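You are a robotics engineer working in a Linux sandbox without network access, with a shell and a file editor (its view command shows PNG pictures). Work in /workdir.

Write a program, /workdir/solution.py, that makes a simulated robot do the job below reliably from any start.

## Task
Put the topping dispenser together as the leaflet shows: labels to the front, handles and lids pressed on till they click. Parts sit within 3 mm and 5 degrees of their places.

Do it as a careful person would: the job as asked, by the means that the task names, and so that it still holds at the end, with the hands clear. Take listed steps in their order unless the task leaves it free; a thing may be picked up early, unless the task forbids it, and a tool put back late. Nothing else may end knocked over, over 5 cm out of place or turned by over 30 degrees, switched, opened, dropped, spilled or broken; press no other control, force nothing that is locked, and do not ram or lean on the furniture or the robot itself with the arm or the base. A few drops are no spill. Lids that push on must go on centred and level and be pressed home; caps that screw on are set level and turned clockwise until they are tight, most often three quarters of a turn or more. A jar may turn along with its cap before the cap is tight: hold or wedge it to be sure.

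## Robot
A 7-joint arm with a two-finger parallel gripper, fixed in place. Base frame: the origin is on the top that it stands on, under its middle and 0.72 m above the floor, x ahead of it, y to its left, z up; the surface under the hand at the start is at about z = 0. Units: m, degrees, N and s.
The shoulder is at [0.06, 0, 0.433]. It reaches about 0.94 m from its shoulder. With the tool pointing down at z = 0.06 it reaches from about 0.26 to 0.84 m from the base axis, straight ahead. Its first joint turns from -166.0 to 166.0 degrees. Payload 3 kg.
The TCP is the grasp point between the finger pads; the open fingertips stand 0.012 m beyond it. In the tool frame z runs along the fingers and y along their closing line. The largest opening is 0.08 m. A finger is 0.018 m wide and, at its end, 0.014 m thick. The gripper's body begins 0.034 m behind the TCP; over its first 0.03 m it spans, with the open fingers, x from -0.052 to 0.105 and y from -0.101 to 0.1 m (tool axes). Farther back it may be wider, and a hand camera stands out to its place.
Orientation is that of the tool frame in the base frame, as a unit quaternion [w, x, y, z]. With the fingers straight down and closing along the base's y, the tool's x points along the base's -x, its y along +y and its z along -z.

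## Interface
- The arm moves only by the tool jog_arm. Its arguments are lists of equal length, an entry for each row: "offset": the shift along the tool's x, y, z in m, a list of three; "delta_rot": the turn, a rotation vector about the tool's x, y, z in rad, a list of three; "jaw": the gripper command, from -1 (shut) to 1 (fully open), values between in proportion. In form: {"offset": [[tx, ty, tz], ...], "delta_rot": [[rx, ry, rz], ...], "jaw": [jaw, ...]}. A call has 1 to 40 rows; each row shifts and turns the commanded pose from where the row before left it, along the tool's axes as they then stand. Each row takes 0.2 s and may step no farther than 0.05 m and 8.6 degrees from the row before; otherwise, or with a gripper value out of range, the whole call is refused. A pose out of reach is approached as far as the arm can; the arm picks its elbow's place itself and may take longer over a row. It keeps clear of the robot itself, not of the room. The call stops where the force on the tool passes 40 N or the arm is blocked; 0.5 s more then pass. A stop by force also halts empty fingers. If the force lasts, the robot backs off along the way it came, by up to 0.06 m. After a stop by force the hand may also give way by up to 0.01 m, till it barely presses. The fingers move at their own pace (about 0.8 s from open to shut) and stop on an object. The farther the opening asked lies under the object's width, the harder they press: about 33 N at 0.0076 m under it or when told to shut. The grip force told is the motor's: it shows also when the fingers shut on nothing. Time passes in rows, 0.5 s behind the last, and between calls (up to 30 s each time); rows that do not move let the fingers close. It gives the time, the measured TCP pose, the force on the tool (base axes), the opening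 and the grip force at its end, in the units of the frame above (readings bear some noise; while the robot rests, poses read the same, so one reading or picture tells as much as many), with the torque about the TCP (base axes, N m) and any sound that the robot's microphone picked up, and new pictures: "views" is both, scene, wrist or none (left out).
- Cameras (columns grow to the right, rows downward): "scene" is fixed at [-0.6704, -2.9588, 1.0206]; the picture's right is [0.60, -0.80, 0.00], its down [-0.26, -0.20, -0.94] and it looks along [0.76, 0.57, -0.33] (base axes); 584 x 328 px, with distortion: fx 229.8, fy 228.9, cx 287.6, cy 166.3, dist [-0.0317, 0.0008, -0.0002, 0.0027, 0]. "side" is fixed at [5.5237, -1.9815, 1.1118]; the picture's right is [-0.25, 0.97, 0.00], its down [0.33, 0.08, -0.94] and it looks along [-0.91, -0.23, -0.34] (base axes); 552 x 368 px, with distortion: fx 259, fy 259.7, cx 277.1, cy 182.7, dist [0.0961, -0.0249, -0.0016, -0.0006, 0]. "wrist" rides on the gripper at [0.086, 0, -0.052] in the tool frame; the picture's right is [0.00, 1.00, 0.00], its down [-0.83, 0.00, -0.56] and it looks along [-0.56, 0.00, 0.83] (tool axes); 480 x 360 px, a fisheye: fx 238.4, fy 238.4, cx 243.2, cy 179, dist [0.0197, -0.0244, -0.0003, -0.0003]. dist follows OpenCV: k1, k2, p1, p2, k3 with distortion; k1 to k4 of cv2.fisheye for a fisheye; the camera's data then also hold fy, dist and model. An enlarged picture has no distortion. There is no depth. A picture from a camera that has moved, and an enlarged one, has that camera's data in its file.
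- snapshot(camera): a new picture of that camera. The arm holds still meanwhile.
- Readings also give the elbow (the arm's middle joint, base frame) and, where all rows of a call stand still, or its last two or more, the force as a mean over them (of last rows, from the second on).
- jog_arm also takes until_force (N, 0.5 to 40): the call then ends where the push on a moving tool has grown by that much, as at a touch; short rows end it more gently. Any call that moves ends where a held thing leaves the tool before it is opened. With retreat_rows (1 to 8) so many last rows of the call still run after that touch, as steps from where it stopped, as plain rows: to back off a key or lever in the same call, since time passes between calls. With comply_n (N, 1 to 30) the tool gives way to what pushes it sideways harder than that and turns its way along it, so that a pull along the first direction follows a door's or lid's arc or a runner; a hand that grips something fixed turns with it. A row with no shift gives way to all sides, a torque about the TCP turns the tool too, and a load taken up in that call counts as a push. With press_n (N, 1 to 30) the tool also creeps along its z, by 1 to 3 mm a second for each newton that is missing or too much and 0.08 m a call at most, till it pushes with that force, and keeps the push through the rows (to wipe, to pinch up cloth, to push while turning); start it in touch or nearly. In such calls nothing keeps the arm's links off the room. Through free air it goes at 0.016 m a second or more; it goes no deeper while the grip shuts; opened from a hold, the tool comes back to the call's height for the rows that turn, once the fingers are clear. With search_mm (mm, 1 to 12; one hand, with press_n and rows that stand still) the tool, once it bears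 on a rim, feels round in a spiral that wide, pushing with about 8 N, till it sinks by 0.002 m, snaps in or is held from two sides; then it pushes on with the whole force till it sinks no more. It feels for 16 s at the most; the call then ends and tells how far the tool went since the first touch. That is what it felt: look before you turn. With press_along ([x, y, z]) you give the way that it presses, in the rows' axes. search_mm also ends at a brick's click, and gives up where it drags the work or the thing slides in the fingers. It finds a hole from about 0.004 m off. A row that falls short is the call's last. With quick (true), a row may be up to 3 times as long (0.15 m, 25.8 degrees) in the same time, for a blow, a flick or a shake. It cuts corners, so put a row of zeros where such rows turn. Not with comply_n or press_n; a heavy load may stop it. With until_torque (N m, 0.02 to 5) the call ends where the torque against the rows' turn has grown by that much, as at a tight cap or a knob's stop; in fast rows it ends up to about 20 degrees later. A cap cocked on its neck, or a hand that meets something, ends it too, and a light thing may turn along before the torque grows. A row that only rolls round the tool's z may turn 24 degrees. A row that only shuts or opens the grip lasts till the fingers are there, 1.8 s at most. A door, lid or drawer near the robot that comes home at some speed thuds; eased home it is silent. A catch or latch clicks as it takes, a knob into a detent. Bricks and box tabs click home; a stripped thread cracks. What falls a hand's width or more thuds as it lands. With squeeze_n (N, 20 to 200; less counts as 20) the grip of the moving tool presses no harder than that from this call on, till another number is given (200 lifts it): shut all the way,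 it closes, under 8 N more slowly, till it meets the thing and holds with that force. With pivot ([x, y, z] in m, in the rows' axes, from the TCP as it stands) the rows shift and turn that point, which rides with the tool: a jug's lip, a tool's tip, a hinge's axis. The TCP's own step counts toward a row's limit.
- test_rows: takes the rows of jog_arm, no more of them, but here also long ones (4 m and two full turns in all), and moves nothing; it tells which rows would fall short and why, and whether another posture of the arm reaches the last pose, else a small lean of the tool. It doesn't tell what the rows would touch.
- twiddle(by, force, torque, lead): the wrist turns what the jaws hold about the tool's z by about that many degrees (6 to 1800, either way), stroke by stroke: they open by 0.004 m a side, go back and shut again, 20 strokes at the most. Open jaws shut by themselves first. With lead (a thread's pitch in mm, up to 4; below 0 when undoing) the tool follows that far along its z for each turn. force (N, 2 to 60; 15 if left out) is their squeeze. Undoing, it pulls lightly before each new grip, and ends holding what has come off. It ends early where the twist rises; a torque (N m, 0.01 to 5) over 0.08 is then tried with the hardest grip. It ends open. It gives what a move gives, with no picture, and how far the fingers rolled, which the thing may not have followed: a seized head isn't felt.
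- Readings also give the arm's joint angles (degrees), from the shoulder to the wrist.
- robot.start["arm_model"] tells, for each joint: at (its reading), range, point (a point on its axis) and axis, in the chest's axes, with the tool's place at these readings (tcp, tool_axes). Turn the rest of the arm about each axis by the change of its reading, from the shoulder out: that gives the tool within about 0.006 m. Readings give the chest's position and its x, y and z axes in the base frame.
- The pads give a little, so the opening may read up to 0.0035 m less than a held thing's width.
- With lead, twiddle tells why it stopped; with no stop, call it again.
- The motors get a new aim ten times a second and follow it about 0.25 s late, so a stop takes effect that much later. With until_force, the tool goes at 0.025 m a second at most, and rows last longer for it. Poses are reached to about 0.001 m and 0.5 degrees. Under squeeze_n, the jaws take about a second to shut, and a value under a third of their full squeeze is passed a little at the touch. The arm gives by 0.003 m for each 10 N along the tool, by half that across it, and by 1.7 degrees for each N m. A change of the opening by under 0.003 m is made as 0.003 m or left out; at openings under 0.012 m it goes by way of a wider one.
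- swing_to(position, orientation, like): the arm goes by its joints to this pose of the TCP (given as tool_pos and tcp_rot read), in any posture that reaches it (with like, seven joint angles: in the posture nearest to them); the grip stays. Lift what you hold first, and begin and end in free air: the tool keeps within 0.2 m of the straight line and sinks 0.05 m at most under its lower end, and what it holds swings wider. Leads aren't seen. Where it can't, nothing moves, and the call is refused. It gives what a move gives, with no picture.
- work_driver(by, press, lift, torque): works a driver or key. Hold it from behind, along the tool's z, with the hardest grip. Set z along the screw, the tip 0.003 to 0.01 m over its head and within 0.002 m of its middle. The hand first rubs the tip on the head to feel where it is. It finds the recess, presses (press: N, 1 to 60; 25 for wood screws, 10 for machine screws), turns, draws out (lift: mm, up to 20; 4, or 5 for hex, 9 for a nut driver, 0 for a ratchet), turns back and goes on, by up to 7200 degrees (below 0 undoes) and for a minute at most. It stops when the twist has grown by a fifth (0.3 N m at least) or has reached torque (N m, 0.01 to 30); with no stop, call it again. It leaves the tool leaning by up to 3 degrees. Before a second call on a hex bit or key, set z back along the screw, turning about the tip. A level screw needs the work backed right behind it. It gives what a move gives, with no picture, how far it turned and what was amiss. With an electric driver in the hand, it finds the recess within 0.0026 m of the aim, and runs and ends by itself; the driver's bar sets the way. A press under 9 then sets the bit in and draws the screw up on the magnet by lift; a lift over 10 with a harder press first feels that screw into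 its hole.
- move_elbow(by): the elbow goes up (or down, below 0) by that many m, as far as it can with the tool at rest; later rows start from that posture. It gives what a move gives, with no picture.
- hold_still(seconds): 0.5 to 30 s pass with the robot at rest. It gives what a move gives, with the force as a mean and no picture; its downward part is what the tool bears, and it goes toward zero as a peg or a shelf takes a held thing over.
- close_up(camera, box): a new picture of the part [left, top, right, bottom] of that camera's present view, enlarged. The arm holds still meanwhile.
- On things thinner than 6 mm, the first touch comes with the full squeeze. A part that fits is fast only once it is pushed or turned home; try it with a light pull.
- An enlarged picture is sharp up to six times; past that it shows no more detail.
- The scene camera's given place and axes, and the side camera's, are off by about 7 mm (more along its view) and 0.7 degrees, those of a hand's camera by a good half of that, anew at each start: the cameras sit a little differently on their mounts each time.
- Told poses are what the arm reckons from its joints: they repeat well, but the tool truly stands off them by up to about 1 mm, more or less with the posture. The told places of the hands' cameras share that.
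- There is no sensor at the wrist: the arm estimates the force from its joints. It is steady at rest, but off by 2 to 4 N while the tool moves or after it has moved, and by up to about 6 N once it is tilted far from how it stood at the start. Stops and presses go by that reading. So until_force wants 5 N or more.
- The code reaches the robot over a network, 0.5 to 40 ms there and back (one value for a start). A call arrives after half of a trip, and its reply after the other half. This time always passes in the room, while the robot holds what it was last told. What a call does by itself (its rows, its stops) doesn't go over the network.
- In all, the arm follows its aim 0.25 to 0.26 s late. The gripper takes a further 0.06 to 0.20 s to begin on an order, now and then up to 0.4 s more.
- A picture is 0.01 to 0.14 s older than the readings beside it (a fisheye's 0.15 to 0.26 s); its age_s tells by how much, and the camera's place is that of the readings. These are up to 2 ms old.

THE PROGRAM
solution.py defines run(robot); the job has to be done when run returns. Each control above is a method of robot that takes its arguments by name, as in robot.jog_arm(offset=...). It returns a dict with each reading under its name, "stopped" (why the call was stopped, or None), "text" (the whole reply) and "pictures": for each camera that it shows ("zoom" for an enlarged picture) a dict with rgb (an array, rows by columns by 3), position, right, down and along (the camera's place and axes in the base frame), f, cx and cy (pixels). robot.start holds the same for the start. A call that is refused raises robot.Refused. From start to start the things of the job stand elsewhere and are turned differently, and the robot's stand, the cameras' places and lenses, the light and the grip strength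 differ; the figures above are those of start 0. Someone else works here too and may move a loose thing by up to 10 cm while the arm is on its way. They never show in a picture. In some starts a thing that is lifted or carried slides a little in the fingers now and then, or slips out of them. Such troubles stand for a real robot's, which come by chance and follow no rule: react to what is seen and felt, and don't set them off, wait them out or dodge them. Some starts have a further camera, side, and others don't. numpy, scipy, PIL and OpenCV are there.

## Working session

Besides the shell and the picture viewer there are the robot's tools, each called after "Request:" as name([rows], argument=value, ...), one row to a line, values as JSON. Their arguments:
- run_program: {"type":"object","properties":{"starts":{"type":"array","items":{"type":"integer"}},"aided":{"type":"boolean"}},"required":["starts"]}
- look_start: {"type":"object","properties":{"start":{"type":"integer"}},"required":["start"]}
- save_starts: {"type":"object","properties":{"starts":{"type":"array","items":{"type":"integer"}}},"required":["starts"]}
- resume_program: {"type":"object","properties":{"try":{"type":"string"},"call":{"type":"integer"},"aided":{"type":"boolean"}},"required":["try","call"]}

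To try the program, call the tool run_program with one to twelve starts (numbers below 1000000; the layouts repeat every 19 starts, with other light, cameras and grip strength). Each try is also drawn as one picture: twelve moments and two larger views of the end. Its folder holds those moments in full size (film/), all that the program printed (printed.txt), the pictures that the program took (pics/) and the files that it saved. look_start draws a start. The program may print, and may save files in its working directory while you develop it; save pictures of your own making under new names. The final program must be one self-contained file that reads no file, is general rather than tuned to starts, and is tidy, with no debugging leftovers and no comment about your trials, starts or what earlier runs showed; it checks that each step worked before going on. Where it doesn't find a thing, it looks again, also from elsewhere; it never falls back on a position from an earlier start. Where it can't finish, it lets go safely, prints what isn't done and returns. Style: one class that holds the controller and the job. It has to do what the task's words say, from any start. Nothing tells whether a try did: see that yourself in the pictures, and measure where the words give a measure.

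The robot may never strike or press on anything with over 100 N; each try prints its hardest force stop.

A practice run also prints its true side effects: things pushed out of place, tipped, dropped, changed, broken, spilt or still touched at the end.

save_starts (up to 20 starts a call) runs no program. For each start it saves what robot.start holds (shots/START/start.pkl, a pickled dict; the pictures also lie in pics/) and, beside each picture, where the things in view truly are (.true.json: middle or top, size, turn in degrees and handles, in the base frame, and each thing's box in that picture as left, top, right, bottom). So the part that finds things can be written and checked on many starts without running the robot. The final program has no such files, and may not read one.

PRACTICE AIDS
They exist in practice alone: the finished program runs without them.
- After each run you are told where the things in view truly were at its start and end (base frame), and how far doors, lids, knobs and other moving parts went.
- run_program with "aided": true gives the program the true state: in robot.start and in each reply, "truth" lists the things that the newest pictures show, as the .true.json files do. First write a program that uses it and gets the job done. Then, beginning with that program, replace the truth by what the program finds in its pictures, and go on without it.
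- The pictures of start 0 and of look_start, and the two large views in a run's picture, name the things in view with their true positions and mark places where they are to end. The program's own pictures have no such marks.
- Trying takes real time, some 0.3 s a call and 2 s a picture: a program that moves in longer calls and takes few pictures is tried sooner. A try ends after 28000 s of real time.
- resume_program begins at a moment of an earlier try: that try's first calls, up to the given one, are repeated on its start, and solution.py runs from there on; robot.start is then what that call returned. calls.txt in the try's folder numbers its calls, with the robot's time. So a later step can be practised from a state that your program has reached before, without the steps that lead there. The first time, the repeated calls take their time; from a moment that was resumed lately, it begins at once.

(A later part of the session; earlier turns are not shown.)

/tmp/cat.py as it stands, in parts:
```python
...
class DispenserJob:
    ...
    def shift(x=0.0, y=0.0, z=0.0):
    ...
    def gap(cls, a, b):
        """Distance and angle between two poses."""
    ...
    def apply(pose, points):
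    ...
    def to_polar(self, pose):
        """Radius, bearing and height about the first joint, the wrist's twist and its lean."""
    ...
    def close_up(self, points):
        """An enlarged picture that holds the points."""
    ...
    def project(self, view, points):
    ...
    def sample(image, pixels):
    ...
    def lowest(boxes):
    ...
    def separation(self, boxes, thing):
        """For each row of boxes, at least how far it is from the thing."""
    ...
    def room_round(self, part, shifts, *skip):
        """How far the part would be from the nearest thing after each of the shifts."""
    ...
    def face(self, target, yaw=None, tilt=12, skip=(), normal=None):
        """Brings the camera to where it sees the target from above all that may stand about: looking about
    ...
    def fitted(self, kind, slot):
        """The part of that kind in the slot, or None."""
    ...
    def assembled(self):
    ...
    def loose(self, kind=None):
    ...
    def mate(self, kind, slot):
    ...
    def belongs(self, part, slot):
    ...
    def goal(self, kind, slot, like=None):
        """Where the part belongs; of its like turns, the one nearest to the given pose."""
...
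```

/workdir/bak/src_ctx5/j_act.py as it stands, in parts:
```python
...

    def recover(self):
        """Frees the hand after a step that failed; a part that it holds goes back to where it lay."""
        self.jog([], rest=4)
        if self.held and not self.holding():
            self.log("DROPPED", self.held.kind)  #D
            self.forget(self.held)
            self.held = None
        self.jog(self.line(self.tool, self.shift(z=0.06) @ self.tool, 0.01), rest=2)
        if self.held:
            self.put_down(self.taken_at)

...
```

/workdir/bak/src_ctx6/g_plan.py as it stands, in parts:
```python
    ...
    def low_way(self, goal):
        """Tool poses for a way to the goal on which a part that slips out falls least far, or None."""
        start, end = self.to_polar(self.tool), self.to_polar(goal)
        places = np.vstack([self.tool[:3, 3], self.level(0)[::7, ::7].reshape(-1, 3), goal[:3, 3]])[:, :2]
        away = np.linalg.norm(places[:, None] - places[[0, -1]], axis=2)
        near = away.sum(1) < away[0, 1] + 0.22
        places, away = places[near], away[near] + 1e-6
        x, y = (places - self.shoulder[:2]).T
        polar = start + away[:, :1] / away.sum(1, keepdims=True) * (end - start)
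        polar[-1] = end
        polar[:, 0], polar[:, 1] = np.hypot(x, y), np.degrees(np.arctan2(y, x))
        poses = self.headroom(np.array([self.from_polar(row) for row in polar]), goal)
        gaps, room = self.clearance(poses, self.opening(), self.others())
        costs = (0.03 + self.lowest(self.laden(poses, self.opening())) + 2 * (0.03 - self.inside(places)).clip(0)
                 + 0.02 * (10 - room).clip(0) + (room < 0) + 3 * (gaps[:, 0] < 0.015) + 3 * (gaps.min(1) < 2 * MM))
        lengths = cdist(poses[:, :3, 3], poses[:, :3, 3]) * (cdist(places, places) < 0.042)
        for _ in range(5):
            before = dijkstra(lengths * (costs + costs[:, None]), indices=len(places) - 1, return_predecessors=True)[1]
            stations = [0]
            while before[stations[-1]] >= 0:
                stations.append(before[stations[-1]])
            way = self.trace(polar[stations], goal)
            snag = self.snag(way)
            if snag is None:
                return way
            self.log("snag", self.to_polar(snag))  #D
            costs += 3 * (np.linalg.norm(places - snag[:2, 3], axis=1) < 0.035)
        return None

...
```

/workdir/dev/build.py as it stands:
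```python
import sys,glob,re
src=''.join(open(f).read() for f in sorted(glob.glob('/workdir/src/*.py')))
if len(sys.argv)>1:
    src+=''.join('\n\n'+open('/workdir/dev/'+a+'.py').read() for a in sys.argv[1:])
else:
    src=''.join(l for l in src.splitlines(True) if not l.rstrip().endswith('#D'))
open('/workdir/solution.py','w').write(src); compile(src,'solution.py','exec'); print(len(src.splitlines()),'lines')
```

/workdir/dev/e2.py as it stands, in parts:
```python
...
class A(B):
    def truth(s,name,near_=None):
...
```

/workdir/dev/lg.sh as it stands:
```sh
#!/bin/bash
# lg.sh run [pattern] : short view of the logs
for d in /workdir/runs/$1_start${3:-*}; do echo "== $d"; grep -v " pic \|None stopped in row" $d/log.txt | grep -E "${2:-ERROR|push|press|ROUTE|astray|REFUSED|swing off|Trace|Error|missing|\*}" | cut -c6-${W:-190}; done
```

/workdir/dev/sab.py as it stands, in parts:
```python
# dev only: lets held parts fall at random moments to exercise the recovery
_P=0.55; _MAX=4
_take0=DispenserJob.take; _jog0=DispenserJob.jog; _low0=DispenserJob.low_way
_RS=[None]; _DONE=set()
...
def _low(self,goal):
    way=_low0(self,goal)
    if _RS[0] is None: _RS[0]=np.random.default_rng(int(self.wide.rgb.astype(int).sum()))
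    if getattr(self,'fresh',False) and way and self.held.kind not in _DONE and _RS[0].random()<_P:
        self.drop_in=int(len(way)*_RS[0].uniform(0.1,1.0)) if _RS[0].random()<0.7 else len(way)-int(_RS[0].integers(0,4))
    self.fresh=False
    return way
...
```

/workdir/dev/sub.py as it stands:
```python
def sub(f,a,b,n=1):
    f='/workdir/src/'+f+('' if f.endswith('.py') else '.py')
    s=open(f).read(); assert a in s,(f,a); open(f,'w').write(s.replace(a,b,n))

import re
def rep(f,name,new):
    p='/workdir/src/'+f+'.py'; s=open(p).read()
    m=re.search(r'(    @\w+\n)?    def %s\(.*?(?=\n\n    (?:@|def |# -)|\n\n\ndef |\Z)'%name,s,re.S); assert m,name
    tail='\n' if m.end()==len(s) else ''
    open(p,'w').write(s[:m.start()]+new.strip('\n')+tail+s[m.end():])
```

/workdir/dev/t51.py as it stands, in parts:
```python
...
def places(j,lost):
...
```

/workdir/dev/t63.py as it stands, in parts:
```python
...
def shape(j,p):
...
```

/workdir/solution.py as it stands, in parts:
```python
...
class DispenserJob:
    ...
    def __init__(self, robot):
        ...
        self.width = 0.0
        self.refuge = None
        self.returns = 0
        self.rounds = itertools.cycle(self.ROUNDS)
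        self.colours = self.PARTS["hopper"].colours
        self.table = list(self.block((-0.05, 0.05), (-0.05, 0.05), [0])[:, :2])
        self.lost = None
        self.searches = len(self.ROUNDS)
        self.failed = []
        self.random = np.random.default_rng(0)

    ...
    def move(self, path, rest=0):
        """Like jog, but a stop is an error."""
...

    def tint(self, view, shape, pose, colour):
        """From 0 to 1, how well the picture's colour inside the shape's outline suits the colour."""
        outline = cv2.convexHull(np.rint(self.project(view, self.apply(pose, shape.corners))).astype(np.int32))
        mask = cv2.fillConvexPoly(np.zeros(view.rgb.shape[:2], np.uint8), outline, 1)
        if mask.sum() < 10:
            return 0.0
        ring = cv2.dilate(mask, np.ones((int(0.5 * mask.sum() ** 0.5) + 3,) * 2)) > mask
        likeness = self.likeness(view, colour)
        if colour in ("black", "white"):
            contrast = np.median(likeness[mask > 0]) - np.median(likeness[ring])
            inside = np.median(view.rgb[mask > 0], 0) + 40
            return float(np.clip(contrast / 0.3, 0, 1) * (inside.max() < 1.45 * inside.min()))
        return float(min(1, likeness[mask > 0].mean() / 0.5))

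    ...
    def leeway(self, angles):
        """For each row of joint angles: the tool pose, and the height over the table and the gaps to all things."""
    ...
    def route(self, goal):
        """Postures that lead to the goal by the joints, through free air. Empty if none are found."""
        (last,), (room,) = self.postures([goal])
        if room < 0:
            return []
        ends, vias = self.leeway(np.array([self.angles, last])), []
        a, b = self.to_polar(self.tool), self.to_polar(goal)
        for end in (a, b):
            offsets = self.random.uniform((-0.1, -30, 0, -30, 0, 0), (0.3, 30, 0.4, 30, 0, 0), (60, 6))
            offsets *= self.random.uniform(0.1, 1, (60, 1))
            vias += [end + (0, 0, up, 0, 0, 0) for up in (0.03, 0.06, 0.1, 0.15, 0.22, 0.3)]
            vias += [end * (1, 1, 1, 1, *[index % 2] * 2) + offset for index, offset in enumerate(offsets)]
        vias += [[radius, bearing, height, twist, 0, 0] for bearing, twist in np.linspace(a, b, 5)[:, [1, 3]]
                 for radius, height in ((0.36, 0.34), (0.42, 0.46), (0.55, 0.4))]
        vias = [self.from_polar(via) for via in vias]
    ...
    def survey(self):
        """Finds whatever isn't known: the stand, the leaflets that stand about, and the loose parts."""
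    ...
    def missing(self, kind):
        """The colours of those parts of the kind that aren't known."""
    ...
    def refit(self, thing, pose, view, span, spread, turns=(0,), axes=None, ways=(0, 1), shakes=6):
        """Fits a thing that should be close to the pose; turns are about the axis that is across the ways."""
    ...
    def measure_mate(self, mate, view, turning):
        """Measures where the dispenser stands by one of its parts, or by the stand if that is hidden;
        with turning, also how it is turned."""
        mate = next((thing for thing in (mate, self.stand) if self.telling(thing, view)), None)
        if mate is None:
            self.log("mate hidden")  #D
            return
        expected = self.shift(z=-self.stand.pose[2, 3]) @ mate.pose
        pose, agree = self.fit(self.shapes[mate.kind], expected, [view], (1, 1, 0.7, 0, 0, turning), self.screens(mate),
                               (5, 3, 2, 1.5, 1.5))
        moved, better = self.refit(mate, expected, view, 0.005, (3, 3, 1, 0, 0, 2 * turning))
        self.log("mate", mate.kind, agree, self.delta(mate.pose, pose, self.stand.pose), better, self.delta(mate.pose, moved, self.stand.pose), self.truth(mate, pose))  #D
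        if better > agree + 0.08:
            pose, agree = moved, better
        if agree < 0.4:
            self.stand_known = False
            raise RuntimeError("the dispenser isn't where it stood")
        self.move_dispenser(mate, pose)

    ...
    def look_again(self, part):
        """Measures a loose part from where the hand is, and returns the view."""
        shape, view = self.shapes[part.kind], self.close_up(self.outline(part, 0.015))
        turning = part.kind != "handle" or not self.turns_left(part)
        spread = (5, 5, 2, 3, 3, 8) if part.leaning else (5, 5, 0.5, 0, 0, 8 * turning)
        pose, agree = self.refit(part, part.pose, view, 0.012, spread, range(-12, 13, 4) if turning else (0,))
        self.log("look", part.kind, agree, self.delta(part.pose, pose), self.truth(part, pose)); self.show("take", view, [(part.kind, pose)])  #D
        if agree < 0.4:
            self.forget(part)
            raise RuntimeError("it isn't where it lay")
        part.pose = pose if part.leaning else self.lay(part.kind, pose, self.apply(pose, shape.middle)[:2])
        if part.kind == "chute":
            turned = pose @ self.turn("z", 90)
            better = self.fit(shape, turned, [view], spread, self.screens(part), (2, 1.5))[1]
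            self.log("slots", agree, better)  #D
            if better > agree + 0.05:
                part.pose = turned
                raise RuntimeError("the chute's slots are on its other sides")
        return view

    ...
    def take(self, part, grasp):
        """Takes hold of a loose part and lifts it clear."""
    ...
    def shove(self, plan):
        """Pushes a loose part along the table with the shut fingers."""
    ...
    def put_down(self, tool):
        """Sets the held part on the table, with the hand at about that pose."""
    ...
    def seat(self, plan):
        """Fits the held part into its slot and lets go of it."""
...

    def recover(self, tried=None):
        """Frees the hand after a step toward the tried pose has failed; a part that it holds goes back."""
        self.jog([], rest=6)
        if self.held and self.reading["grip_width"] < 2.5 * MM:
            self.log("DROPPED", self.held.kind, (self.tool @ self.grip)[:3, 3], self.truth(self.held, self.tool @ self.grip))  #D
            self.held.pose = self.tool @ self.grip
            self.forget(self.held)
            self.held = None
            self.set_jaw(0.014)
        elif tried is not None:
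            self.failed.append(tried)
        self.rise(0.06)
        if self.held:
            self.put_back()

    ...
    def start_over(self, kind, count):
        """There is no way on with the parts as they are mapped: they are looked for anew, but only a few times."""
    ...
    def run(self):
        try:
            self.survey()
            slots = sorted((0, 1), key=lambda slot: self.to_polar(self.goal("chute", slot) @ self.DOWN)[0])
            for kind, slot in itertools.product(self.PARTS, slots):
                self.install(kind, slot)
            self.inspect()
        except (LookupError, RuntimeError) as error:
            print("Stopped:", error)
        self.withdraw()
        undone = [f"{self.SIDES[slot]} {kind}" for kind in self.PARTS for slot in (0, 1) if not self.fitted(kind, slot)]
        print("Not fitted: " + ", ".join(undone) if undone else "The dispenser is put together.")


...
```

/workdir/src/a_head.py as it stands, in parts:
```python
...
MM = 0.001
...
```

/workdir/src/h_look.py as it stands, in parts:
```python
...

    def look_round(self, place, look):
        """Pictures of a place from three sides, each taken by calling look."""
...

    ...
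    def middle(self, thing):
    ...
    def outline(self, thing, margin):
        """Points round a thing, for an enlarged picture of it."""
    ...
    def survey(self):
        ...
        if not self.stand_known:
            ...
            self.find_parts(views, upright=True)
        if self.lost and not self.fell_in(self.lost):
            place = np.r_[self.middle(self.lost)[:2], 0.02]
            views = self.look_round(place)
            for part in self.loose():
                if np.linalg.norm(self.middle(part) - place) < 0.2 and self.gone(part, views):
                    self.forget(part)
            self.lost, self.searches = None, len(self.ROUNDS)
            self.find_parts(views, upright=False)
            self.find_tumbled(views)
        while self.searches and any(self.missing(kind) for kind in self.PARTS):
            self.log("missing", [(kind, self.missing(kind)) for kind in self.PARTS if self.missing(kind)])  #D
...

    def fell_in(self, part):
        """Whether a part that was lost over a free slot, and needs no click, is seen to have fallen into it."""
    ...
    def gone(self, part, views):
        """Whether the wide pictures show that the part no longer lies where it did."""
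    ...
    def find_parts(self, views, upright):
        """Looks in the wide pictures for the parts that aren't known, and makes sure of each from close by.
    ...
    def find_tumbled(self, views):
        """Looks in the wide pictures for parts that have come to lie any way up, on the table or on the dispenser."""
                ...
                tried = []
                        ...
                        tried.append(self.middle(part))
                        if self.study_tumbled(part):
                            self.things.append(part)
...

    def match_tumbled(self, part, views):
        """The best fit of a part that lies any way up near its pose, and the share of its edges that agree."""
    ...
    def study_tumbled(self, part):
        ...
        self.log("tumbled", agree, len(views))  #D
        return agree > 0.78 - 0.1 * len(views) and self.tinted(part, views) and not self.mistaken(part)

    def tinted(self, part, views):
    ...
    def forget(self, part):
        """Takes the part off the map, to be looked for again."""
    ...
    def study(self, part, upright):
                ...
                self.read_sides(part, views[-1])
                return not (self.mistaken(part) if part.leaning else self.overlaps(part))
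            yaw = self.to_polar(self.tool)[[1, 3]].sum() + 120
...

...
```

```bash
cd /workdir/dev; python3 - <<'E'
from sub import *
rep('h_look','look_round','''
    def look_round(self, place, look, skip):
        """Pictures of a place from three sides, each taken by calling look; what is in skip may hide it."""
        bearing = self.to_polar(self.shift(*place) @ self.DOWN)[1]
        return [look() for twist in (-70, 30, 130) if self.face(place, bearing + twist, skip=skip)]
''')
sub('h_look','''        if self.lost and not self.fell_in(self.lost):
            place = np.r_[self.middle(self.lost)[:2], 0.02]
            views = self.look_round(place)
            for part in self.loose():
                if np.linalg.norm(self.middle(part) - place) < 0.2 and self.gone(part, views):
                    self.forget(part)
            self.lost, self.searches = None, len(self.ROUNDS)
            self.find_parts(views, upright=False)
            self.find_tumbled(views)
''','''        if self.lost:
            self.find_lost()
''')
rep('h_look','fell_in','''
    def find_lost(self):
        """Looks for the part that was lost: on what stands under the place where that was, and then round about."""
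        part, slot = self.thing(self.lost.kind, self.lost.colour, self.lost.pose), self.slot_under(self.lost)
        place, skip = np.r_[self.middle(part)[:2], 0.02], []
        drops = [self.shift(z=-down) for down in np.arange(0, 0.02 + part.pose[2, 3], 0.004)]
        caught = self.room_round(part, drops, *self.loose()) < 0
        if caught.any():
            part.pose = (drops[caught.argmax()] @ part.pose if slot is None
                         else self.shift(z=self.PARTS[part.kind].depth / 2 * MM) @ self.goal(part.kind, slot))
            place[2], skip = self.middle(part)[2] / 2, [self.stand, *self.assembled()]
            if self.study_tumbled(part, slot):
                self.log("found below", part.kind, "FELL IN" if part.slot is not None else "", self.middle(part), self.truth(part))  #D
                self.things.append(part)
                self.lost = None
                return
        views = self.look_round(place, self.snapshot, skip)
        for other in self.loose():
            if np.linalg.norm(self.middle(other) - place) < 0.2 and self.gone(other, views):
                self.forget(other)
        self.lost, self.searches = None, len(self.ROUNDS)
        self.find_parts(views, upright=False)
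        self.find_tumbled(views)

    def slot_under(self, part):
        """The free slot into which the part may have fallen, the right way round and with no need to click; or None."""
        for slot in (0, 1) if part.kind in self.LOOSE_FITS and len(part.fronts) == 1 else ():
            if self.mate(part.kind, slot) and not self.fitted(part.kind, slot) and self.belongs(part, slot):
                home = self.goal(part.kind, slot, part.pose)
                offset = part.pose[:3, 3] - home[:3, 3]
                if np.linalg.norm(offset[:2]) < 0.025 and offset[2] > -0.01 and self.gap(home, part.pose)[1] < 30:
                    return slot
        return None
''')
rep('h_look','study_tumbled','''
    def study_tumbled(self, part, slot=None):
        """Measures a part that may lie any way up, from close by and from three sides. False if it isn't there.

        With slot, it counts as fitted there if that suits the pictures about as well as any other pose.
        """
        views = self.look_round(self.middle(part), lambda: self.close_up(self.outline(part, 0.04)), self.assembled())
        if len(views) < 2:
            return False
        part.pose, agree = self.match_tumbled(part, views)
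        part.leaning = True
        for view in views: self.show("tumbled", view, [(part.kind, part.pose)])  #D
        self.log("tumbled", agree, len(views))  #D
        if slot is not None:
            home = self.thing(part.kind, part.colour, self.goal(part.kind, slot), slot)
            self.log("home", self.match_home(home, views), self.tinted(home, views), self.truth(home))  #D
            if self.match_home(home, views) > max(0.4, agree - 0.08) and self.tinted(home, views):
                part.pose, part.slot, part.leaning = home.pose, slot, False
                return True
        return agree > 0.78 - 0.1 * len(views) and self.tinted(part, views) and not self.mistaken(part, views)
''')
rep('h_look','mistaken','''
    def mistaken(self, part, views):
        """Whether a part that seems to lean on something is too bright, would hang
        in the air or lie buried in the dispenser, or is one that is known."""
        boxes = self.boxes(part.kind, [part.pose])
        pixels = (self.project(view, self.apply(part.pose, self.shapes[part.kind].points)) for view in views)
        tones = [np.median(self.sample(view.rgb, (0.8 * edge + 0.2 * edge.mean(0))[None]))
                 for view, edge in zip(views, pixels)]
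        lifts = [self.shift(z=up) for up in (0, 0.03, 0.06)]
        return (part.colour == "black" and np.mean(tones) > 85
                or min(self.lowest(boxes)[0], self.room_round(part, lifts[:1])[0]) > 8 * MM
                or self.room_round(part, lifts, self.stand, *self.loose()).max() < -8 * MM
                or any(self.separation(boxes, thing)[0] < -0.025 for thing in self.loose())
                or any(np.linalg.norm(self.middle(thing) - self.middle(part)) < 0.018
                       for thing in self.assembled() if thing.colour == part.colour))
''')
sub('h_look','return not (self.mistaken(part) if part.leaning','return not (self.mistaken(part, views) if part.leaning')
E
grep -n "def refit" -A10 ../src/h_look.py | head -12
```

```text
357:    def refit(self, thing, pose, view, span, spread, turns=(0,), axes=None, ways=(0, 1), shakes=6):
358-        """Fits a thing that should be close to the pose; turns are about the axis that is across the ways."""
359-        axes = np.eye(4) if axes is None else axes
360-        frame = self.shift(*self.apply(pose, self.shapes[thing.kind].middle))
361-        frame[:3, :3] = axes[:3, :3]
362-        poses = [frame @ self.turn("xyz"[3 - sum(ways)], turn) @ np.linalg.solve(frame, pose) for turn in turns]
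363-        return self.match(self.shapes[thing.kind], poses, [view], span, max(span / 10, 0.5 * MM), self.screens(thing),
364-                          spread, axes, axes[:3, list(ways)].T, 2, shakes)
365-
366-    def measure_grip(self, view):
367-        """Measures how the held part sits in the fingers. False if the picture doesn't tell."""
```

```bash
cd /workdir/dev; python3 - <<'E'
from sub import *
sub('f_find','''    def tint(self, view, shape, pose, colour):
        """From 0 to 1, how well the picture's colour inside the shape's outline suits the colour."""
        outline = cv2.convexHull(np.rint(self.project(view, self.apply(pose, shape.corners))).astype(np.int32))
        mask = cv2.fillConvexPoly(np.zeros(view.rgb.shape[:2], np.uint8), outline, 1)
''','''    def silhouette(self, view, shape, pose):
        outline = cv2.convexHull(np.rint(self.project(view, self.apply(pose, shape.corners))).astype(np.int32))
        return cv2.fillConvexPoly(np.zeros(view.rgb.shape[:2], np.uint8), outline, 1)

    def tint(self, view, shape, pose, colour):
        """From 0 to 1, how well the picture's colour inside the shape's outline suits the colour."""
        mask = self.silhouette(view, shape, pose)
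''')
rep('h_look','mistaken','''
    def mistaken(self, part, views):
        """Whether a part that seems to lean on something is too bright, would hang
        in the air or lie buried in the dispenser, or is one that is known."""
        boxes, lifts = self.boxes(part.kind, [part.pose]), [self.shift(z=up) for up in (0, 0.03, 0.06)]
        pixels = [view.rgb[self.silhouette(view, self.shapes[part.kind], part.pose) > 0] for view in views]
        return (part.colour == "black" and np.median(np.vstack(pixels)) > 85
                or min(self.lowest(boxes)[0], self.room_round(part, lifts)[0]) > 8 * MM
                or self.room_round(part, lifts, self.stand, *self.loose()).max() < -8 * MM
                or any(self.separation(boxes, thing)[0] < -0.025 for thing in self.loose())
                or any(np.linalg.norm(self.middle(thing) - self.middle(part)) < 0.018
                       for thing in self.assembled() if thing.colour == part.colour))
''')
sub('h_look','''            self.log("home", self.match_home(home, views), self.tinted(home, views), self.truth(home))  #D
            if self.match_home''','''            if self.match_home''')
sub('h_look','def refit(self, thing, pose, view, span,','def refit(self, thing, pose, views, span,')
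sub('h_look','poses, [view], span, max(span / 10','poses, views, span, max(span / 10')
sub('h_look','self.refit(mate, expected, view,','self.refit(mate, expected, [view],')
sub('h_look','self.refit(part, part.pose, view, 0.012,','self.refit(part, part.pose, [view], 0.012,')
rep('h_look','sits','''
    def match_home(self, part, views):
        """The share of a fitted part's edges that the views show in their places."""
        turns = range(0, 60, 10) if part.kind == "wheel" else (0,)
        pose, agree = self.refit(part, part.pose, views, 0.004, (2, 2, 2, 1, len(turns), 2), turns,
                                 axes=part.pose, ways=(0, 2), shakes=4)
        self.log("seated", part.kind, len(views), agree, self.delta(part.pose, pose, self.stand.pose), self.truth(part, rel=True)); self.show("seated", views[0], [(part.kind, pose)])  #D
        return agree

    def sits(self, part, least):
        """Whether the part is seen in its place, from where the hand is or else from a better view."""
        for again in (False, True):
            if again and not self.face(self.middle(part), skip=[part, self.mate(part.kind, part.slot)]):
                break
            if self.match_home(part, [self.close_up(self.outline(part, 0.015))]) > least:
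                return True
        return False
''')
sub('g_plan','''        ends, vias = self.leeway(np.array([self.angles, last])), []
        a, b =''','''        a, b, vias =''')
sub('g_plan','''        if room < 0:
            return []
        a, b, vias = self.to_polar(self.tool), self.to_polar(goal)''','''        ends = self.leeway(np.array([self.angles, last]))
        if room < 0 or ends[1][1].min() < -8 * MM:
            return []
        a, b, vias = self.to_polar(self.tool), self.to_polar(goal), []''')
rep('j_act','install','''
    def advance(self, plan):
        """Makes the planned move."""
        self.log("PLAN", plan.part.kind, plan.slot, "fit" if plan.slot is not None else "move", plan.grasp.tilt if plan.grasp else "SHOVE", plan.cost, self.to_polar(plan.tool))  #D
        if plan.grasp is None:
            self.tried = plan.tool
            self.shove(plan)
            return
        self.tried = plan.part.pose @ np.linalg.inv(plan.grasp.grip)
        self.refuge = plan.tool if plan.part.leaning else self.tried
        self.take(plan.part, plan.grasp)
        self.tried = plan.tool
        if plan.slot is None:
            self.put_down(plan.tool)
        else:
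            self.seat(plan)

    def install(self, kind, slot):
        """Gets a part of the kind into the slot, clearing the way for it and trying again as needed.

        After a few mishaps the earlier steps are looked over; False if one of them is in doubt.
        """
        trouble, mishaps, dead_ends = None, 0, itertools.count(1)
        if self.missing(kind):
            self.searches = len(self.ROUNDS)
        for _ in range(24):
            try:
                if trouble:
                    self.recover()
                trouble = self.tried = None
                self.survey()
                if self.fitted(kind, slot):
                    return True
                if mishaps >= 2:
                    mishaps = 0
                    if not self.inspect(self.LOOSE_FITS, 0.5):
                        return False
                plan = self.plan(kind, slot)
                if plan is None:
                    self.start_over(kind, next(dead_ends))
                self.advance(plan)
            except RuntimeError as error:
                self.log("ERROR", kind, slot, error)  #D
                trouble, mishaps = error, mishaps + 1
        if not self.fitted(kind, slot):
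            raise trouble or RuntimeError(f"no {kind} could be brought into place")
        return True
''')
sub('j_act','''    def recover(self, tried=None):
        """Frees the hand after a step toward the tried pose has failed; a part that it holds goes back."""''','''    def recover(self):
        """Frees the hand after a move has failed, and notes the pose that was tried; a part that it holds goes back."""''')
sub('j_act','''        elif tried is not None:
            self.failed.append(tried)
''','''        elif self.tried is not None:
            self.failed.append(self.tried)
        self.tried = None
''')
sub('b_init','''        self.failed = []
''','''        self.tried = None
        self.failed = []
''')
rep('j_act','inspect','''
    def inspect(self, kinds, least):
        """Looks from the front at the fitted parts of those kinds that have nothing on them.

        False if one isn't seen in its place; it then no longer counts as fitted.
        """
        mates = [self.mate(part.kind, part.slot) for part in self.assembled()]
        parts = [part for part in self.assembled() if part.kind in kinds and not any(part is mate for mate in mates)]
        front = self.stand.pose @ self.shift(0, -0.06, 0.15)
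        self.log("INSPECT", [part.kind for part in parts])  #D
        if parts and self.face(front[:3, 3], tilt=25, skip=self.assembled(), normal=-front[:3, 1]):
            self.measure_mate(self.stand, self.close_up(self.outline(self.stand, 0.02)), True)
        for part in parts:
            if not self.sits(part, least):
                self.forget(part)
                return False
        return True
''')
sub('j_act','''            for kind, slot in itertools.product(self.PARTS, slots):
                self.install(kind, slot)
            self.inspect()
''','''            for _ in range(5):
                if all(self.install(kind, slot) for kind, slot in itertools.product(self.PARTS, slots)):
                    break
            self.inspect(self.PARTS, 0.3)
''')
E
cd ..; python3 dev/build.py dbg sab; python3 -m pyflakes solution.py 2>/dev/null | head; awk 'length>120 && !/#D/' src/*.py; grep -n "find_lost\|fell_in" src/*.py dev/dbg.py dev/off.py
```

```text
2343 lines
src/h_look.py:49:            self.find_lost()
src/h_look.py:57:    def find_lost(self):
```

```bash
cd /workdir; python3 - <<'E'
s=open('dev/sab.py').read()
s=s.replace("_P=0.55; _MAX=4","_P=0.8; _END=0.85")
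s=s.replace("and _RS[0].random()<_P:","and goal[2,3]>0.12 and _RS[0].random()<_P:")
s=s.replace("if _RS[0].random()<0.7 else len(way)-int(_RS[0].integers(0,4))","if _RS[0].random()>_END else len(way)+int(_RS[0].integers(-5,6))")
open('dev/sab.py','w').write(s)
E
python3 dev/build.py dbg sab; cd dev; OMP_NUM_THREADS=1 timeout 500 python3 t41.py 3 2>&1 | tail -4 | cut -c1-200
```

```text
2343 lines
3 CH f1|CH f2 h1|WH f2|mv-ho f2|WH f2|mv-ha f2 h1 c104|HA f2|mv-ha f2 c109|HA f2|HO f2|HO f2|LI f2|LI f1 26s 0.4
```

Request:
run_program(starts=[62,63,64,65,66,67], aided=true)

```text
start 62: the program ran to its end; ended at 2802 s after 1335 calls; force stops 0; side effects: none; picture: runs/036_start62/film.png
truly, at the start (base frame, m): dispenser stand middle [0.237, 0.355, 0.053], turned 105.0 degrees; chute middle [0.293, -0.023, 0.042], turned 29.0 degrees; paddle wheel middle [0.415, 0.097, 0.018], turned 176.0 degrees; green hopper middle [0.282, 0.566, 0.048], turned -11.0 degrees; chute middle [0.397, 0.644, 0.042], turned -77.0 degrees; paddle wheel middle [0.403, 0.404, 0.018], turned -160.0 degrees; orange hopper middle [0.329, 0.164, 0.048], turned -35.0 degrees; dispenser handle middle [0.439, 0.251, 0.01], turned -84.0 degrees; hopper lid middle [0.402, -0.047, 0.013], turned 133.0 degrees; dispenser handle middle [0.387, 0.29, 0.01], turned 104.0 degrees; hopper lid middle [0.409, 0.543, 0.013], turned 95.0 degrees
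truly, at the end (base frame, m): dispenser stand middle [0.237, 0.355, 0.053], turned 105.0 degrees; chute middle [0.221, 0.403, 0.119], turned 105.0 degrees; paddle wheel middle [0.229, 0.405, 0.13], turned 105.0 degrees; green hopper middle [0.403, 0.297, 0.048], turned 90.0 degrees; chute middle [0.247, 0.306, 0.119], turned 105.0 degrees; paddle wheel middle [0.252, 0.308, 0.13], turned 105.0 degrees; orange hopper middle [0.329, 0.164, 0.048], turned -35.0 degrees; dispenser handle middle [0.287, 0.317, 0.13], turned 105.0 degrees; hopper lid middle [0.402, -0.047, 0.013], turned 133.0 degrees; hopper lid middle [0.409, 0.543, 0.013], turned 95.0 degrees
truly, parts that move: breakfast box front wall turns from 90 (shut) to 0 (open) degrees: 0 at the start, 0 to 0 on the way, 0 at the end; breakfast box left inner wall turns from 90 (shut) to 0 (open) degrees: 0 at the start, 0 to 0 on the way, 0 at the end; breakfast box left wall top turns from 90 (shut) to 0 (open) degrees: 0 at the start, 0 to 0 on the way, 0 at the end; breakfast box left back ear turns from 90 (shut) to 0 (open) degrees: 0 at the start, 0 to 0 on the way, 0 at the end; breakfast box left outer wall turns from 90 (shut) to 0 (open) degrees: -0 at the start, -0 to -0 on the way, -0 at the end; breakfast box lid turns from 90 (shut) to 0 (open) degrees: -0 at the start, -0 to -0 on the way, -0 at the end; breakfast box left lid wing turns from 90 (shut) to 0 (open) degrees: 0 at the start, 0 to 0 on the way, 0 at the end
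Stopped: no handle is to be seen
Not fitted: right handle, left hopper, right hopper, left lid, right lid

start 63: the program ran to its end; ended at 1085 s after 547 calls; force stops 0; side effects: none; picture: runs/036_start63/film.png
truly, at the start (base frame, m): dispenser stand middle [0.378, -0.001, 0.053], turned -133.0 degrees; chute middle [0.254, -0.282, 0.042], turned -74.0 degrees; paddle wheel middle [0.389, -0.301, 0.018], turned 99.0 degrees; green hopper middle [0.576, 0.063, 0.048], turned 48.0 degrees; chute middle [0.454, -0.114, 0.042], turned -105.0 degrees; paddle wheel middle [0.578, -0.044, 0.018], turned 153.0 degrees; orange hopper middle [0.225, -0.107, 0.048], turned -105.0 degrees; dispenser handle middle [0.475, -0.247, 0.01], turned 27.0 degrees; hopper lid middle [0.33, -0.378, 0.013], turned 31.0 degrees; dispenser handle middle [0.536, -0.184, 0.01], turned -114.0 degrees
truly, at the end (base frame, m): dispenser stand middle [0.378, -0.001, 0.053], turned -133.0 degrees; chute middle [0.346, -0.04, 0.119], turned 47.0 degrees; paddle wheel middle [0.341, -0.034, 0.13], turned -133.0 degrees; green hopper middle [0.576, 0.063, 0.048], turned 48.0 degrees; chute middle [0.414, 0.034, 0.119], turned -133.0 degrees; paddle wheel middle [0.409, 0.039, 0.13], turned -133.0 degrees; orange hopper middle [0.247, -0.16, 0.048], turned -81.0 degrees; dispenser handle middle [0.405, -0.02, 0.115], turned 78.0 degrees; hopper lid middle [0.33, -0.378, 0.013], turned 31.0 degrees; dispenser handle middle [0.314, -0.01, 0.13], turned -133.0 degrees; hopper lid middle [0.793, 0.062, 0.013], turned 61.0 degrees; leaflet middle [0.369, 0.307, 0.133], turned 53.0 degrees
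truly, parts that move: breakfast box left inner wall turns from 90 (shut) to 0 (open) degrees: 0 at the start, 0 to 0 on the way, 0 at the end; breakfast box left wall top turns from 90 (shut) to 0 (open) degrees: 0 at the start, 0 to 0 on the way, 0 at the end; breakfast box left front ear turns from 90 (shut) to 0 (open) degrees: -0 at the start, -0 to -0 on the way, -0 at the end; breakfast box left outer wall turns from 90 (shut) to 0 (open) degrees: -0 at the start, -0 to -0 on the way, -0 at the end
Stopped: there is no way to take a handle and fit it
Not fitted: left handle, left hopper, right hopper, left lid, right lid

start 64: the program ran to its end; ended at 627 s after 362 calls; force stops 0; side effects: topper wheel1 on the floor; picture: runs/036_start64/film.png
truly, at the start (base frame, m): dispenser stand middle [0.264, 0.259, 0.053], turned -102.0 degrees; chute middle [0.46, 0.236, 0.042], turned -174.0 degrees; paddle wheel middle [0.455, 0.043, 0.018], turned -162.0 degrees; green hopper middle [0.239, 0.535, 0.048], turned 69.0 degrees; chute middle [0.354, 0.442, 0.042], turned 162.0 degrees; paddle wheel middle [0.495, 0.489, 0.018], turned -161.0 degrees; orange hopper middle [0.34, 0.018, 0.048], turned -152.0 degrees; dispenser handle middle [0.385, 0.17, 0.01], turned 97.0 degrees; hopper lid middle [0.472, -0.058, 0.013], turned 70.0 degrees; dispenser handle middle [0.49, 0.326, 0.01], turned 95.0 degrees; hopper lid middle [0.446, 0.591, 0.013], turned 95.0 degrees
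truly, at the end (base frame, m): dispenser stand middle [0.264, 0.259, 0.053], turned -102.0 degrees; chute middle [0.258, 0.21, 0.119], turned -102.0 degrees; paddle wheel middle [0.252, 0.211, 0.13], turned -102.0 degrees; green hopper middle [0.239, 0.535, 0.048], turned 69.0 degrees; chute middle [0.278, 0.308, 0.119], turned -101.0 degrees; orange hopper middle [0.372, -0.024, 0.048], turned -90.0 degrees; dispenser handle middle [0.381, 0.171, 0.01], turned 99.0 degrees; hopper lid middle [0.472, -0.058, 0.013], turned 70.0 degrees; dispenser handle middle [0.49, 0.326, 0.01], turned 95.0 degrees; hopper lid middle [0.446, 0.591, 0.013], turned 95.0 degrees
truly, parts that move: breakfast box left inner wall turns from 90 (shut) to 0 (open) degrees: 0 at the start, 0 to 0 on the way, 0 at the end; breakfast box left outer wall turns from 90 (shut) to 0 (open) degrees: -0 at the start, -0 to -0 on the way, -0 at the end
Stopped: no wheel is to be seen
Not fitted: left wheel, left handle, right handle, left hopper, right hopper, left lid, right lid

start 65: the program ran to its end; ended at 828 s after 394 calls; force stops 0; side effects: none; picture: runs/036_start65/film.png
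truly, at the start (base frame, m): dispenser stand middle [0.309, 0.514, 0.053], turned 2.0 degrees; chute middle [0.312, 0.179, 0.042], turned 109.0 degrees; paddle wheel middle [0.497, 0.053, 0.018], turned 176.0 degrees; green hopper middle [0.464, 0.577, 0.048], turned 1.0 degrees; chute middle [0.339, 0.365, 0.042], turned 125.0 degrees; paddle wheel middle [0.468, 0.364, 0.018], turned -146.0 degrees; orange hopper middle [0.37, 0.065, 0.048], turned 43.0 degrees; dispenser handle middle [0.42, 0.15, 0.01], turned 82.0 degrees; hopper lid middle [0.362, -0.037, 0.013], turned -33.0 degrees; dispenser handle middle [0.477, 0.167, 0.01], turned 60.0 degrees; hopper lid middle [0.491, 0.5, 0.013], turned 98.0 degrees; leaflet middle [0.061, 0.458, 0.133], turned 93.0 degrees; apple juice pack middle [0.245, 0.695, 0.016], turned 174.0 degrees
truly, at the end (base frame, m): dispenser stand middle [0.309, 0.514, 0.053], turned 2.0 degrees; chute middle [0.359, 0.518, 0.119], turned 1.0 degrees; green hopper middle [0.464, 0.577, 0.048], turned 1.0 degrees; chute middle [0.259, 0.515, 0.119], turned 2.0 degrees; paddle wheel middle [0.259, 0.508, 0.13], turned 2.0 degrees; orange hopper middle [0.37, 0.065, 0.048], turned 43.0 degrees; dispenser handle middle [0.42, 0.15, 0.01], turned 82.0 degrees; hopper lid middle [0.362, -0.037, 0.013], turned -33.0 degrees; dispenser handle middle [0.477, 0.167, 0.01], turned 60.0 degrees; hopper lid middle [0.491, 0.5, 0.013], turned 98.0 degrees; leaflet middle [0.061, 0.458, 0.133], turned 93.0 degrees
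truly, parts that move: breakfast box left inner wall turns from 90 (shut) to 0 (open) degrees: 0 at the start, 0 to 0 on the way, 0 at the end; breakfast box left wall top turns from 90 (shut) to 0 (open) degrees: 0 at the start, 0 to 0 on the way, 0 at the end; breakfast box left outer wall turns from 90 (shut) to 0 (open) degrees: -0 at the start, -0 to -0 on the way, -0 at the end; breakfast box left back ear turns from 90 (shut) to 0 (open) degrees: 0 at the start, 0 to 0 on the way, 0 at the end
Stopped: there is no way to take a wheel and fit it
Not fitted: right wheel, left handle, right handle, left hopper, right hopper, left lid, right lid

start 66: the program ran to its end; ended at 760 s after 385 calls; force stops 0; side effects: none; picture: runs/036_start66/film.png
truly, at the start (base frame, m): dispenser stand middle [0.29, 0.316, 0.053], turned -82.0 degrees; chute middle [0.347, 0.064, 0.042], turned -153.0 degrees; paddle wheel middle [0.479, 0.064, 0.018], turned -161.0 degrees; green hopper middle [0.431, 0.418, 0.048], turned 71.0 degrees; chute middle [0.432, 0.206, 0.042], turned 73.0 degrees; paddle wheel middle [0.412, 0.557, 0.018], turned -136.0 degrees; orange hopper middle [0.249, 0.139, 0.048], turned -56.0 degrees; dispenser handle middle [0.529, 0.237, 0.01], turned 108.0 degrees; hopper lid middle [0.53, -0.076, 0.013], turned 102.0 degrees; dispenser handle middle [0.452, 0.32, 0.01], turned 90.0 degrees; hopper lid middle [0.429, 0.662, 0.013], turned 170.0 degrees
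truly, at the end (base frame, m): dispenser stand middle [0.29, 0.316, 0.053], turned -82.0 degrees; chute middle [0.3, 0.267, 0.119], turned -82.0 degrees; paddle wheel middle [0.294, 0.267, 0.13], turned -82.0 degrees; green hopper middle [0.431, 0.418, 0.048], turned 71.0 degrees; chute middle [0.286, 0.366, 0.119], turned -82.0 degrees; paddle wheel middle [0.278, 0.365, 0.13], turned -82.0 degrees; orange hopper middle [0.249, 0.139, 0.048], turned -56.0 degrees; dispenser handle middle [0.244, 0.258, 0.026], turned 94.0 degrees; hopper lid middle [0.53, -0.076, 0.013], turned 102.0 degrees; dispenser handle middle [0.258, 0.262, 0.13], turned -82.0 degrees; hopper lid middle [0.429, 0.662, 0.013], turned 170.0 degrees; leaflet middle [0.091, 0.451, 0.133], turned 91.0 degrees
Stopped: there is no way to take a handle and fit it
Not fitted: left handle, left hopper, right hopper, left lid, right lid

start 67: the program ran to its end; ended at 1168 s after 650 calls; force stops 0; side effects: none; picture: runs/036_start67/film.png
truly, at the start (base frame, m): dispenser stand middle [0.327, 0.21, 0.053], turned 94.0 degrees; chute middle [0.394, 0.041, 0.042], turned -118.0 degrees; paddle wheel middle [0.513, 0.047, 0.018], turned 157.0 degrees; green hopper middle [0.282, 0.55, 0.048], turned -178.0 degrees; chute middle [0.32, 0.404, 0.042], turned -114.0 degrees; paddle wheel middle [0.509, 0.301, 0.018], turned 154.0 degrees; orange hopper middle [0.343, -0.072, 0.048], turned 144.0 degrees; dispenser handle middle [0.438, 0.208, 0.01], turned -36.0 degrees; hopper lid middle [0.524, -0.088, 0.013], turned 163.0 degrees; dispenser handle middle [0.438, 0.135, 0.01], turned 141.0 degrees; hopper lid middle [0.509, 0.554, 0.013], turned -118.0 degrees
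truly, at the end (base frame, m): dispenser stand middle [0.327, 0.21, 0.053], turned 94.0 degrees; chute middle [0.321, 0.26, 0.119], turned 94.0 degrees; green hopper middle [0.328, 0.16, 0.199], turned 94.0 degrees; chute middle [0.327, 0.16, 0.119], turned -86.0 degrees; orange hopper middle [0.321, 0.26, 0.199], turned 94.0 degrees; dispenser handle middle [0.364, 0.263, 0.13], turned 94.0 degrees; hopper lid middle [0.321, 0.26, 0.252], turned 4.0 degrees; dispenser handle middle [0.37, 0.163, 0.13], turned -86.0 degrees; hopper lid middle [0.328, 0.16, 0.252], turned -176.0 degrees
truly, parts that move: breakfast box left inner wall turns from 90 (shut) to 0 (open) degrees: 0 at the start, 0 to 0 on the way, 0 at the end; breakfast box left wall top turns from 90 (shut) to 0 (open) degrees: 0 at the start, 0 to 0 on the way, 0 at the end; breakfast box left lid wing turns from 90 (shut) to 0 (open) degrees: 0 at the start, 0 to 0 on the way, 0 at the end; breakfast box left outer wall turns from 90 (shut) to 0 (open) degrees: -0 at the start, -0 to -0 on the way, -0 at the end; breakfast box left back ear turns from 90 (shut) to 0 (open) degrees: 0 at the start, 0 to 0 on the way, 0 at the end; breakfast box left front ear turns from 90 (shut) to 0 (open) degrees: -0 at the start, -0 to -0 on the way, -0 at the end
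The dispenser is put together.
```

```bash
cd /workdir; for s in 62 63 64 65 66 67; do W=135 dev/lg.sh 036 "ERROR|DROPPED|SABOTAGE|HANGING|[0-9] found (tumbled|below|handle|wheel|chute|lid|hopper).* t[0-9]+$|SHOVE|INSPECT|Trace" $s | awk 'NR==1 || $1>110' | grep -v "the arm was stopped" | head -24; done
```

```text
== /workdir/runs/036_start62
 152 SABOTAGE chute [-51.00 2.00 109.00]
 157 DROPPED chute [0.247 0.307 0.145] T[0.5 0.5 68.00] y0.5 t0
 172 found below chute FELL IN [0.247 0.307 0.118] T[-0.1 1.00 -0.7] y0.1 t0
 368 SABOTAGE wheel [50.00 -4.00 201.00]
 373 DROPPED wheel [0.227 0.406 0.237] T[-2.10 0.6 106.70] y-0.3 t90
 388 found below wheel FELL IN [0.227 0.405 0.129] T[-1.70 0.4 -0.8] y0.0 t90
 466 SABOTAGE handle [-50.00 -58.00 130.00]
 471 DROPPED handle [0.306 0.322 0.166] T[88.70 -4.40 145.30] y57.0 t176
1656 found tumbled handle 0.479 [0.25 0.579 0.029] T[-36.80 261.50 -100.70] y-37.2 t90
1710 ERROR handle 1 it isn't where it lay
1804 found tumbled handle 0.443 [0.177 0.438 0.088] T[-110.10 120.60 -42.40] y89.8 t90
1804 ERROR handle 1 there is no way to take a handle and fit it
2149 found handle white 0.195 [0.349 0.436 0.038] T[61.50 119.10 -92.10] y-56.5 t90
2149 INSPECT (wheel)
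2196 ERROR handle 1 it isn't where it lay
== /workdir/runs/036_start63
 119 ERROR chute 1 the hand can't get down to the hopper
 194 SABOTAGE chute [50.00 3.00 110.00]
 198 DROPPED chute [0.347 -0.04 0.146] T[0.9 -0.9 68.60] y0.2 t0
 216 found below chute FELL IN [0.347 -0.04 0.118] T[0.5 -0.9 -0.8] y0.1 t0
 247 DROPPED chute [0.486 -0.082 0.053] T[11.10 95.90 66.50] y-50.7 t90
 296 found chute black 0.715 [0.471 -0.177 0.028] T[0 -0.1 0.1] y-87.6 t90
 464 SABOTAGE wheel [72.00 9.00 212.00]
 469 DROPPED wheel [0.337 -0.06 0.248] T[-5.20 231.70 229.70] y90.2 t90
 518 found hopper orange 0.725 [0.247 -0.16 0.048] T[0.3 -0.5 -0.4] y90.0 t0
 524 found wheel red 0.87 [0.342 -0.292 0.018] T[-0.3 -0.4 -0.2] y179.8 t90
 888 SABOTAGE handle [-17.00 3.00 203.00]
 893 DROPPED handle [0.394 0.01 0.239] T[-11.30 29.80 124.20] y-72.1 t0
 912 found below handle  [0.405 -0.02 0.114] T[0.1 0.4 -1.00] y-44.7 t0
 912 ERROR handle 0 there is no way to take a handle and fit it
 956 found below handle  [0.405 -0.02 0.114] T[0.1 0.5 -0.6] y61.8 t0
 956 INSPECT (wheel)
 967 ERROR handle 0 there is no way to take a handle and fit it
1004 found below handle  [0.405 -0.019 0.115] T[0 0.6 -0.3] y24.5 t0
1004 ERROR handle 0 there is no way to take a handle and fit it
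1051 found below handle  [0.405 -0.019 0.114] T[0.1 0.7 -0.5] y13.4 t0
1051 INSPECT (wheel)
== /workdir/runs/036_start64
 152 SABOTAGE chute [50.00 2.00 107.00]
 157 DROPPED chute [0.258 0.209 0.143] T[0.7 -1.00 65.50] y-0.2 t0
 176 found below chute FELL IN [0.258 0.209 0.119] T[0.9 -1.00 -0.5] y0.1 t0
 262 SABOTAGE wheel [37.00 26.00 208.00]
 267 DROPPED wheel [0.282 0.217 0.244] T[-173.30 174.30 226.20] y54.0 t90
 432 ERROR wheel 1 the hand can't get down to the wheel
 437 INSPECT (chute chute)
 455 ERROR wheel 1 the hand can't get down to the wheel
== /workdir/runs/036_start65
 111 found handle white 0.809 [0.478 0.168 0.011] T[1.00 0.7 0.5] y-60.0 t0
 143 SABOTAGE chute [-50.00 3.00 127.00]
 148 DROPPED chute [0.259 0.516 0.163] T[1.20 0.8 85.90] y0.1 t0
 165 found below chute FELL IN [0.259 0.516 0.119] T[1.10 1.40 -0.1] y0.4 t0
 361 DROPPED wheel [0.349 0.44 0.201] T[90.50 -68.50 70.70] y33.3 t90
 445 found tumbled wheel 0.283 [0.277 0.524 0.029] T[0.5 0 0.4] y-0.5 t90
 445 ERROR wheel 1 there is no way to take a wheel and fit it
 556 found tumbled wheel 0.244 [0.278 0.524 0.03] T[0.5 0.2 0.7] y-0.5 t90
 556 INSPECT (wheel chute)
 571 ERROR wheel 1 there is no way to take a wheel and fit it
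 677 found tumbled wheel 0.296 [0.277 0.525 0.029] T[0.3 0.9 -0.4] y179.6 t90
 677 ERROR wheel 1 there is no way to take a wheel and fit it
 786 found tumbled wheel 0.273 [0.278 0.524 0.03] T[0.5 0.1 0.8] y-1.0 t90
 786 INSPECT (wheel chute)
== /workdir/runs/036_start66
 112 found handle white 0.728 [0.527 0.239 0.01] T[-2.30 1.80 -0.1] y72.0 t0
 307 SABOTAGE wheel [-50.00 -4.00 184.00]
 312 DROPPED wheel [0.278 0.366 0.218] T[-0.2 0.9 88.40] y-0.4 t90
 331 found below wheel FELL IN [0.278 0.366 0.129] T[0.3 0.8 -0.9] y-0.5 t90
 423 SABOTAGE handle [50.00 -59.00 130.00]
 427 DROPPED handle [0.238 0.26 0.166] T[-5.90 1.70 140.00] y3.5 t90
 443 found below handle  [0.243 0.258 0.024] T[-1.20 0.3 -1.50] y0.8 t90
 480 DROPPED handle [0.468 0.307 0.073] T[-101.70 18.20 63.40] y80.9 t180
 513 found handle white 0.796 [0.568 0.291 0.01] T[-1.60 1.50 0.3] y35.0 t180
 513 INSPECT (wheel wheel)
 637 ERROR handle 0 there is no way to take a handle and fit it
 664 found below handle  [0.243 0.258 0.025] T[-1.20 0.3 -1.20] y1.5 t90
 664 ERROR handle 0 there is no way to take a handle and fit it
 700 found below handle  [0.243 0.258 0.024] T[-1.10 0.3 -1.90] y0.6 t90
 700 INSPECT (wheel)
 710 ERROR handle 0 there is no way to take a handle and fit it
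 736 found below handle  [0.243 0.259 0.023] T[-1.00 0.7 -3.30] y-0.2 t90
== /workdir/runs/036_start67
 116 ERROR chute 0 it isn't where it lay
 155 found chute black 0.671 [0.255 0.471 0.041] T[0.6 -0.7 -0.8] y0.0 t0
 188 SABOTAGE chute [-50.00 3.00 127.00]
 192 DROPPED chute [0.327 0.159 0.163] T[-0.3 -0.9 86.20] y0.6 t0
 211 found below chute FELL IN [0.328 0.159 0.119] T[0 -0.7 -0.1] y0.6 t0
 299 SABOTAGE wheel [-50.00 -5.00 184.00]
 304 DROPPED wheel [0.335 0.16 0.219] T[-0.3 0.5 89.20] y0.3 t90
 319 found below wheel FELL IN [0.334 0.16 0.129] T[-0.6 0.2 -0.8] y0.3 t90
 464 SABOTAGE handle [-45.00 -86.00 134.00]
 469 DROPPED handle [0.415 0.17 0.169] T[-11.70 -8.10 153.30] y-0.1 t89
 498 found handle white 0.778 [0.427 0.178 0.016] T[0.3 -0.3 0.3] y-2.4 t89
 670 DROPPED hopper [0.451 0.135 0.127] T[-68.70 -110.50 146.10] y-146.4 t90
 692 found hopper green 0.805 [0.513 0.244 0.028] T[0.1 -1.20 -0.1] y90.5 t90
 784 SABOTAGE hopper [-50.00 2.00 166.00]
 789 DROPPED hopper [0.327 0.159 0.201] T[-0.5 -0.8 49.50] y0.1 t0
 805 found below hopper FELL IN [0.327 0.159 0.198] T[0.3 -0.7 -1.20] y-0.0 t0
 912 SABOTAGE lid [-50.00 3.00 269.00]
 916 DROPPED lid [0.326 0.16 0.304] T[-10.10 7.70 58.30] y11.6 t0
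 933 found below lid  [0.336 0.151 0.258] T[0.1 -0.8 -0.8] y-0.0 t0
 988 HANGING lid 0.0168 2
1022 found lid black 0.933 [0.389 -0.008 0.012] T[-0.1 -0.4 -0.6] y-0.2 t0
1022 INSPECT (hopper hopper)
1158 INSPECT (lid handle handle lid)
```

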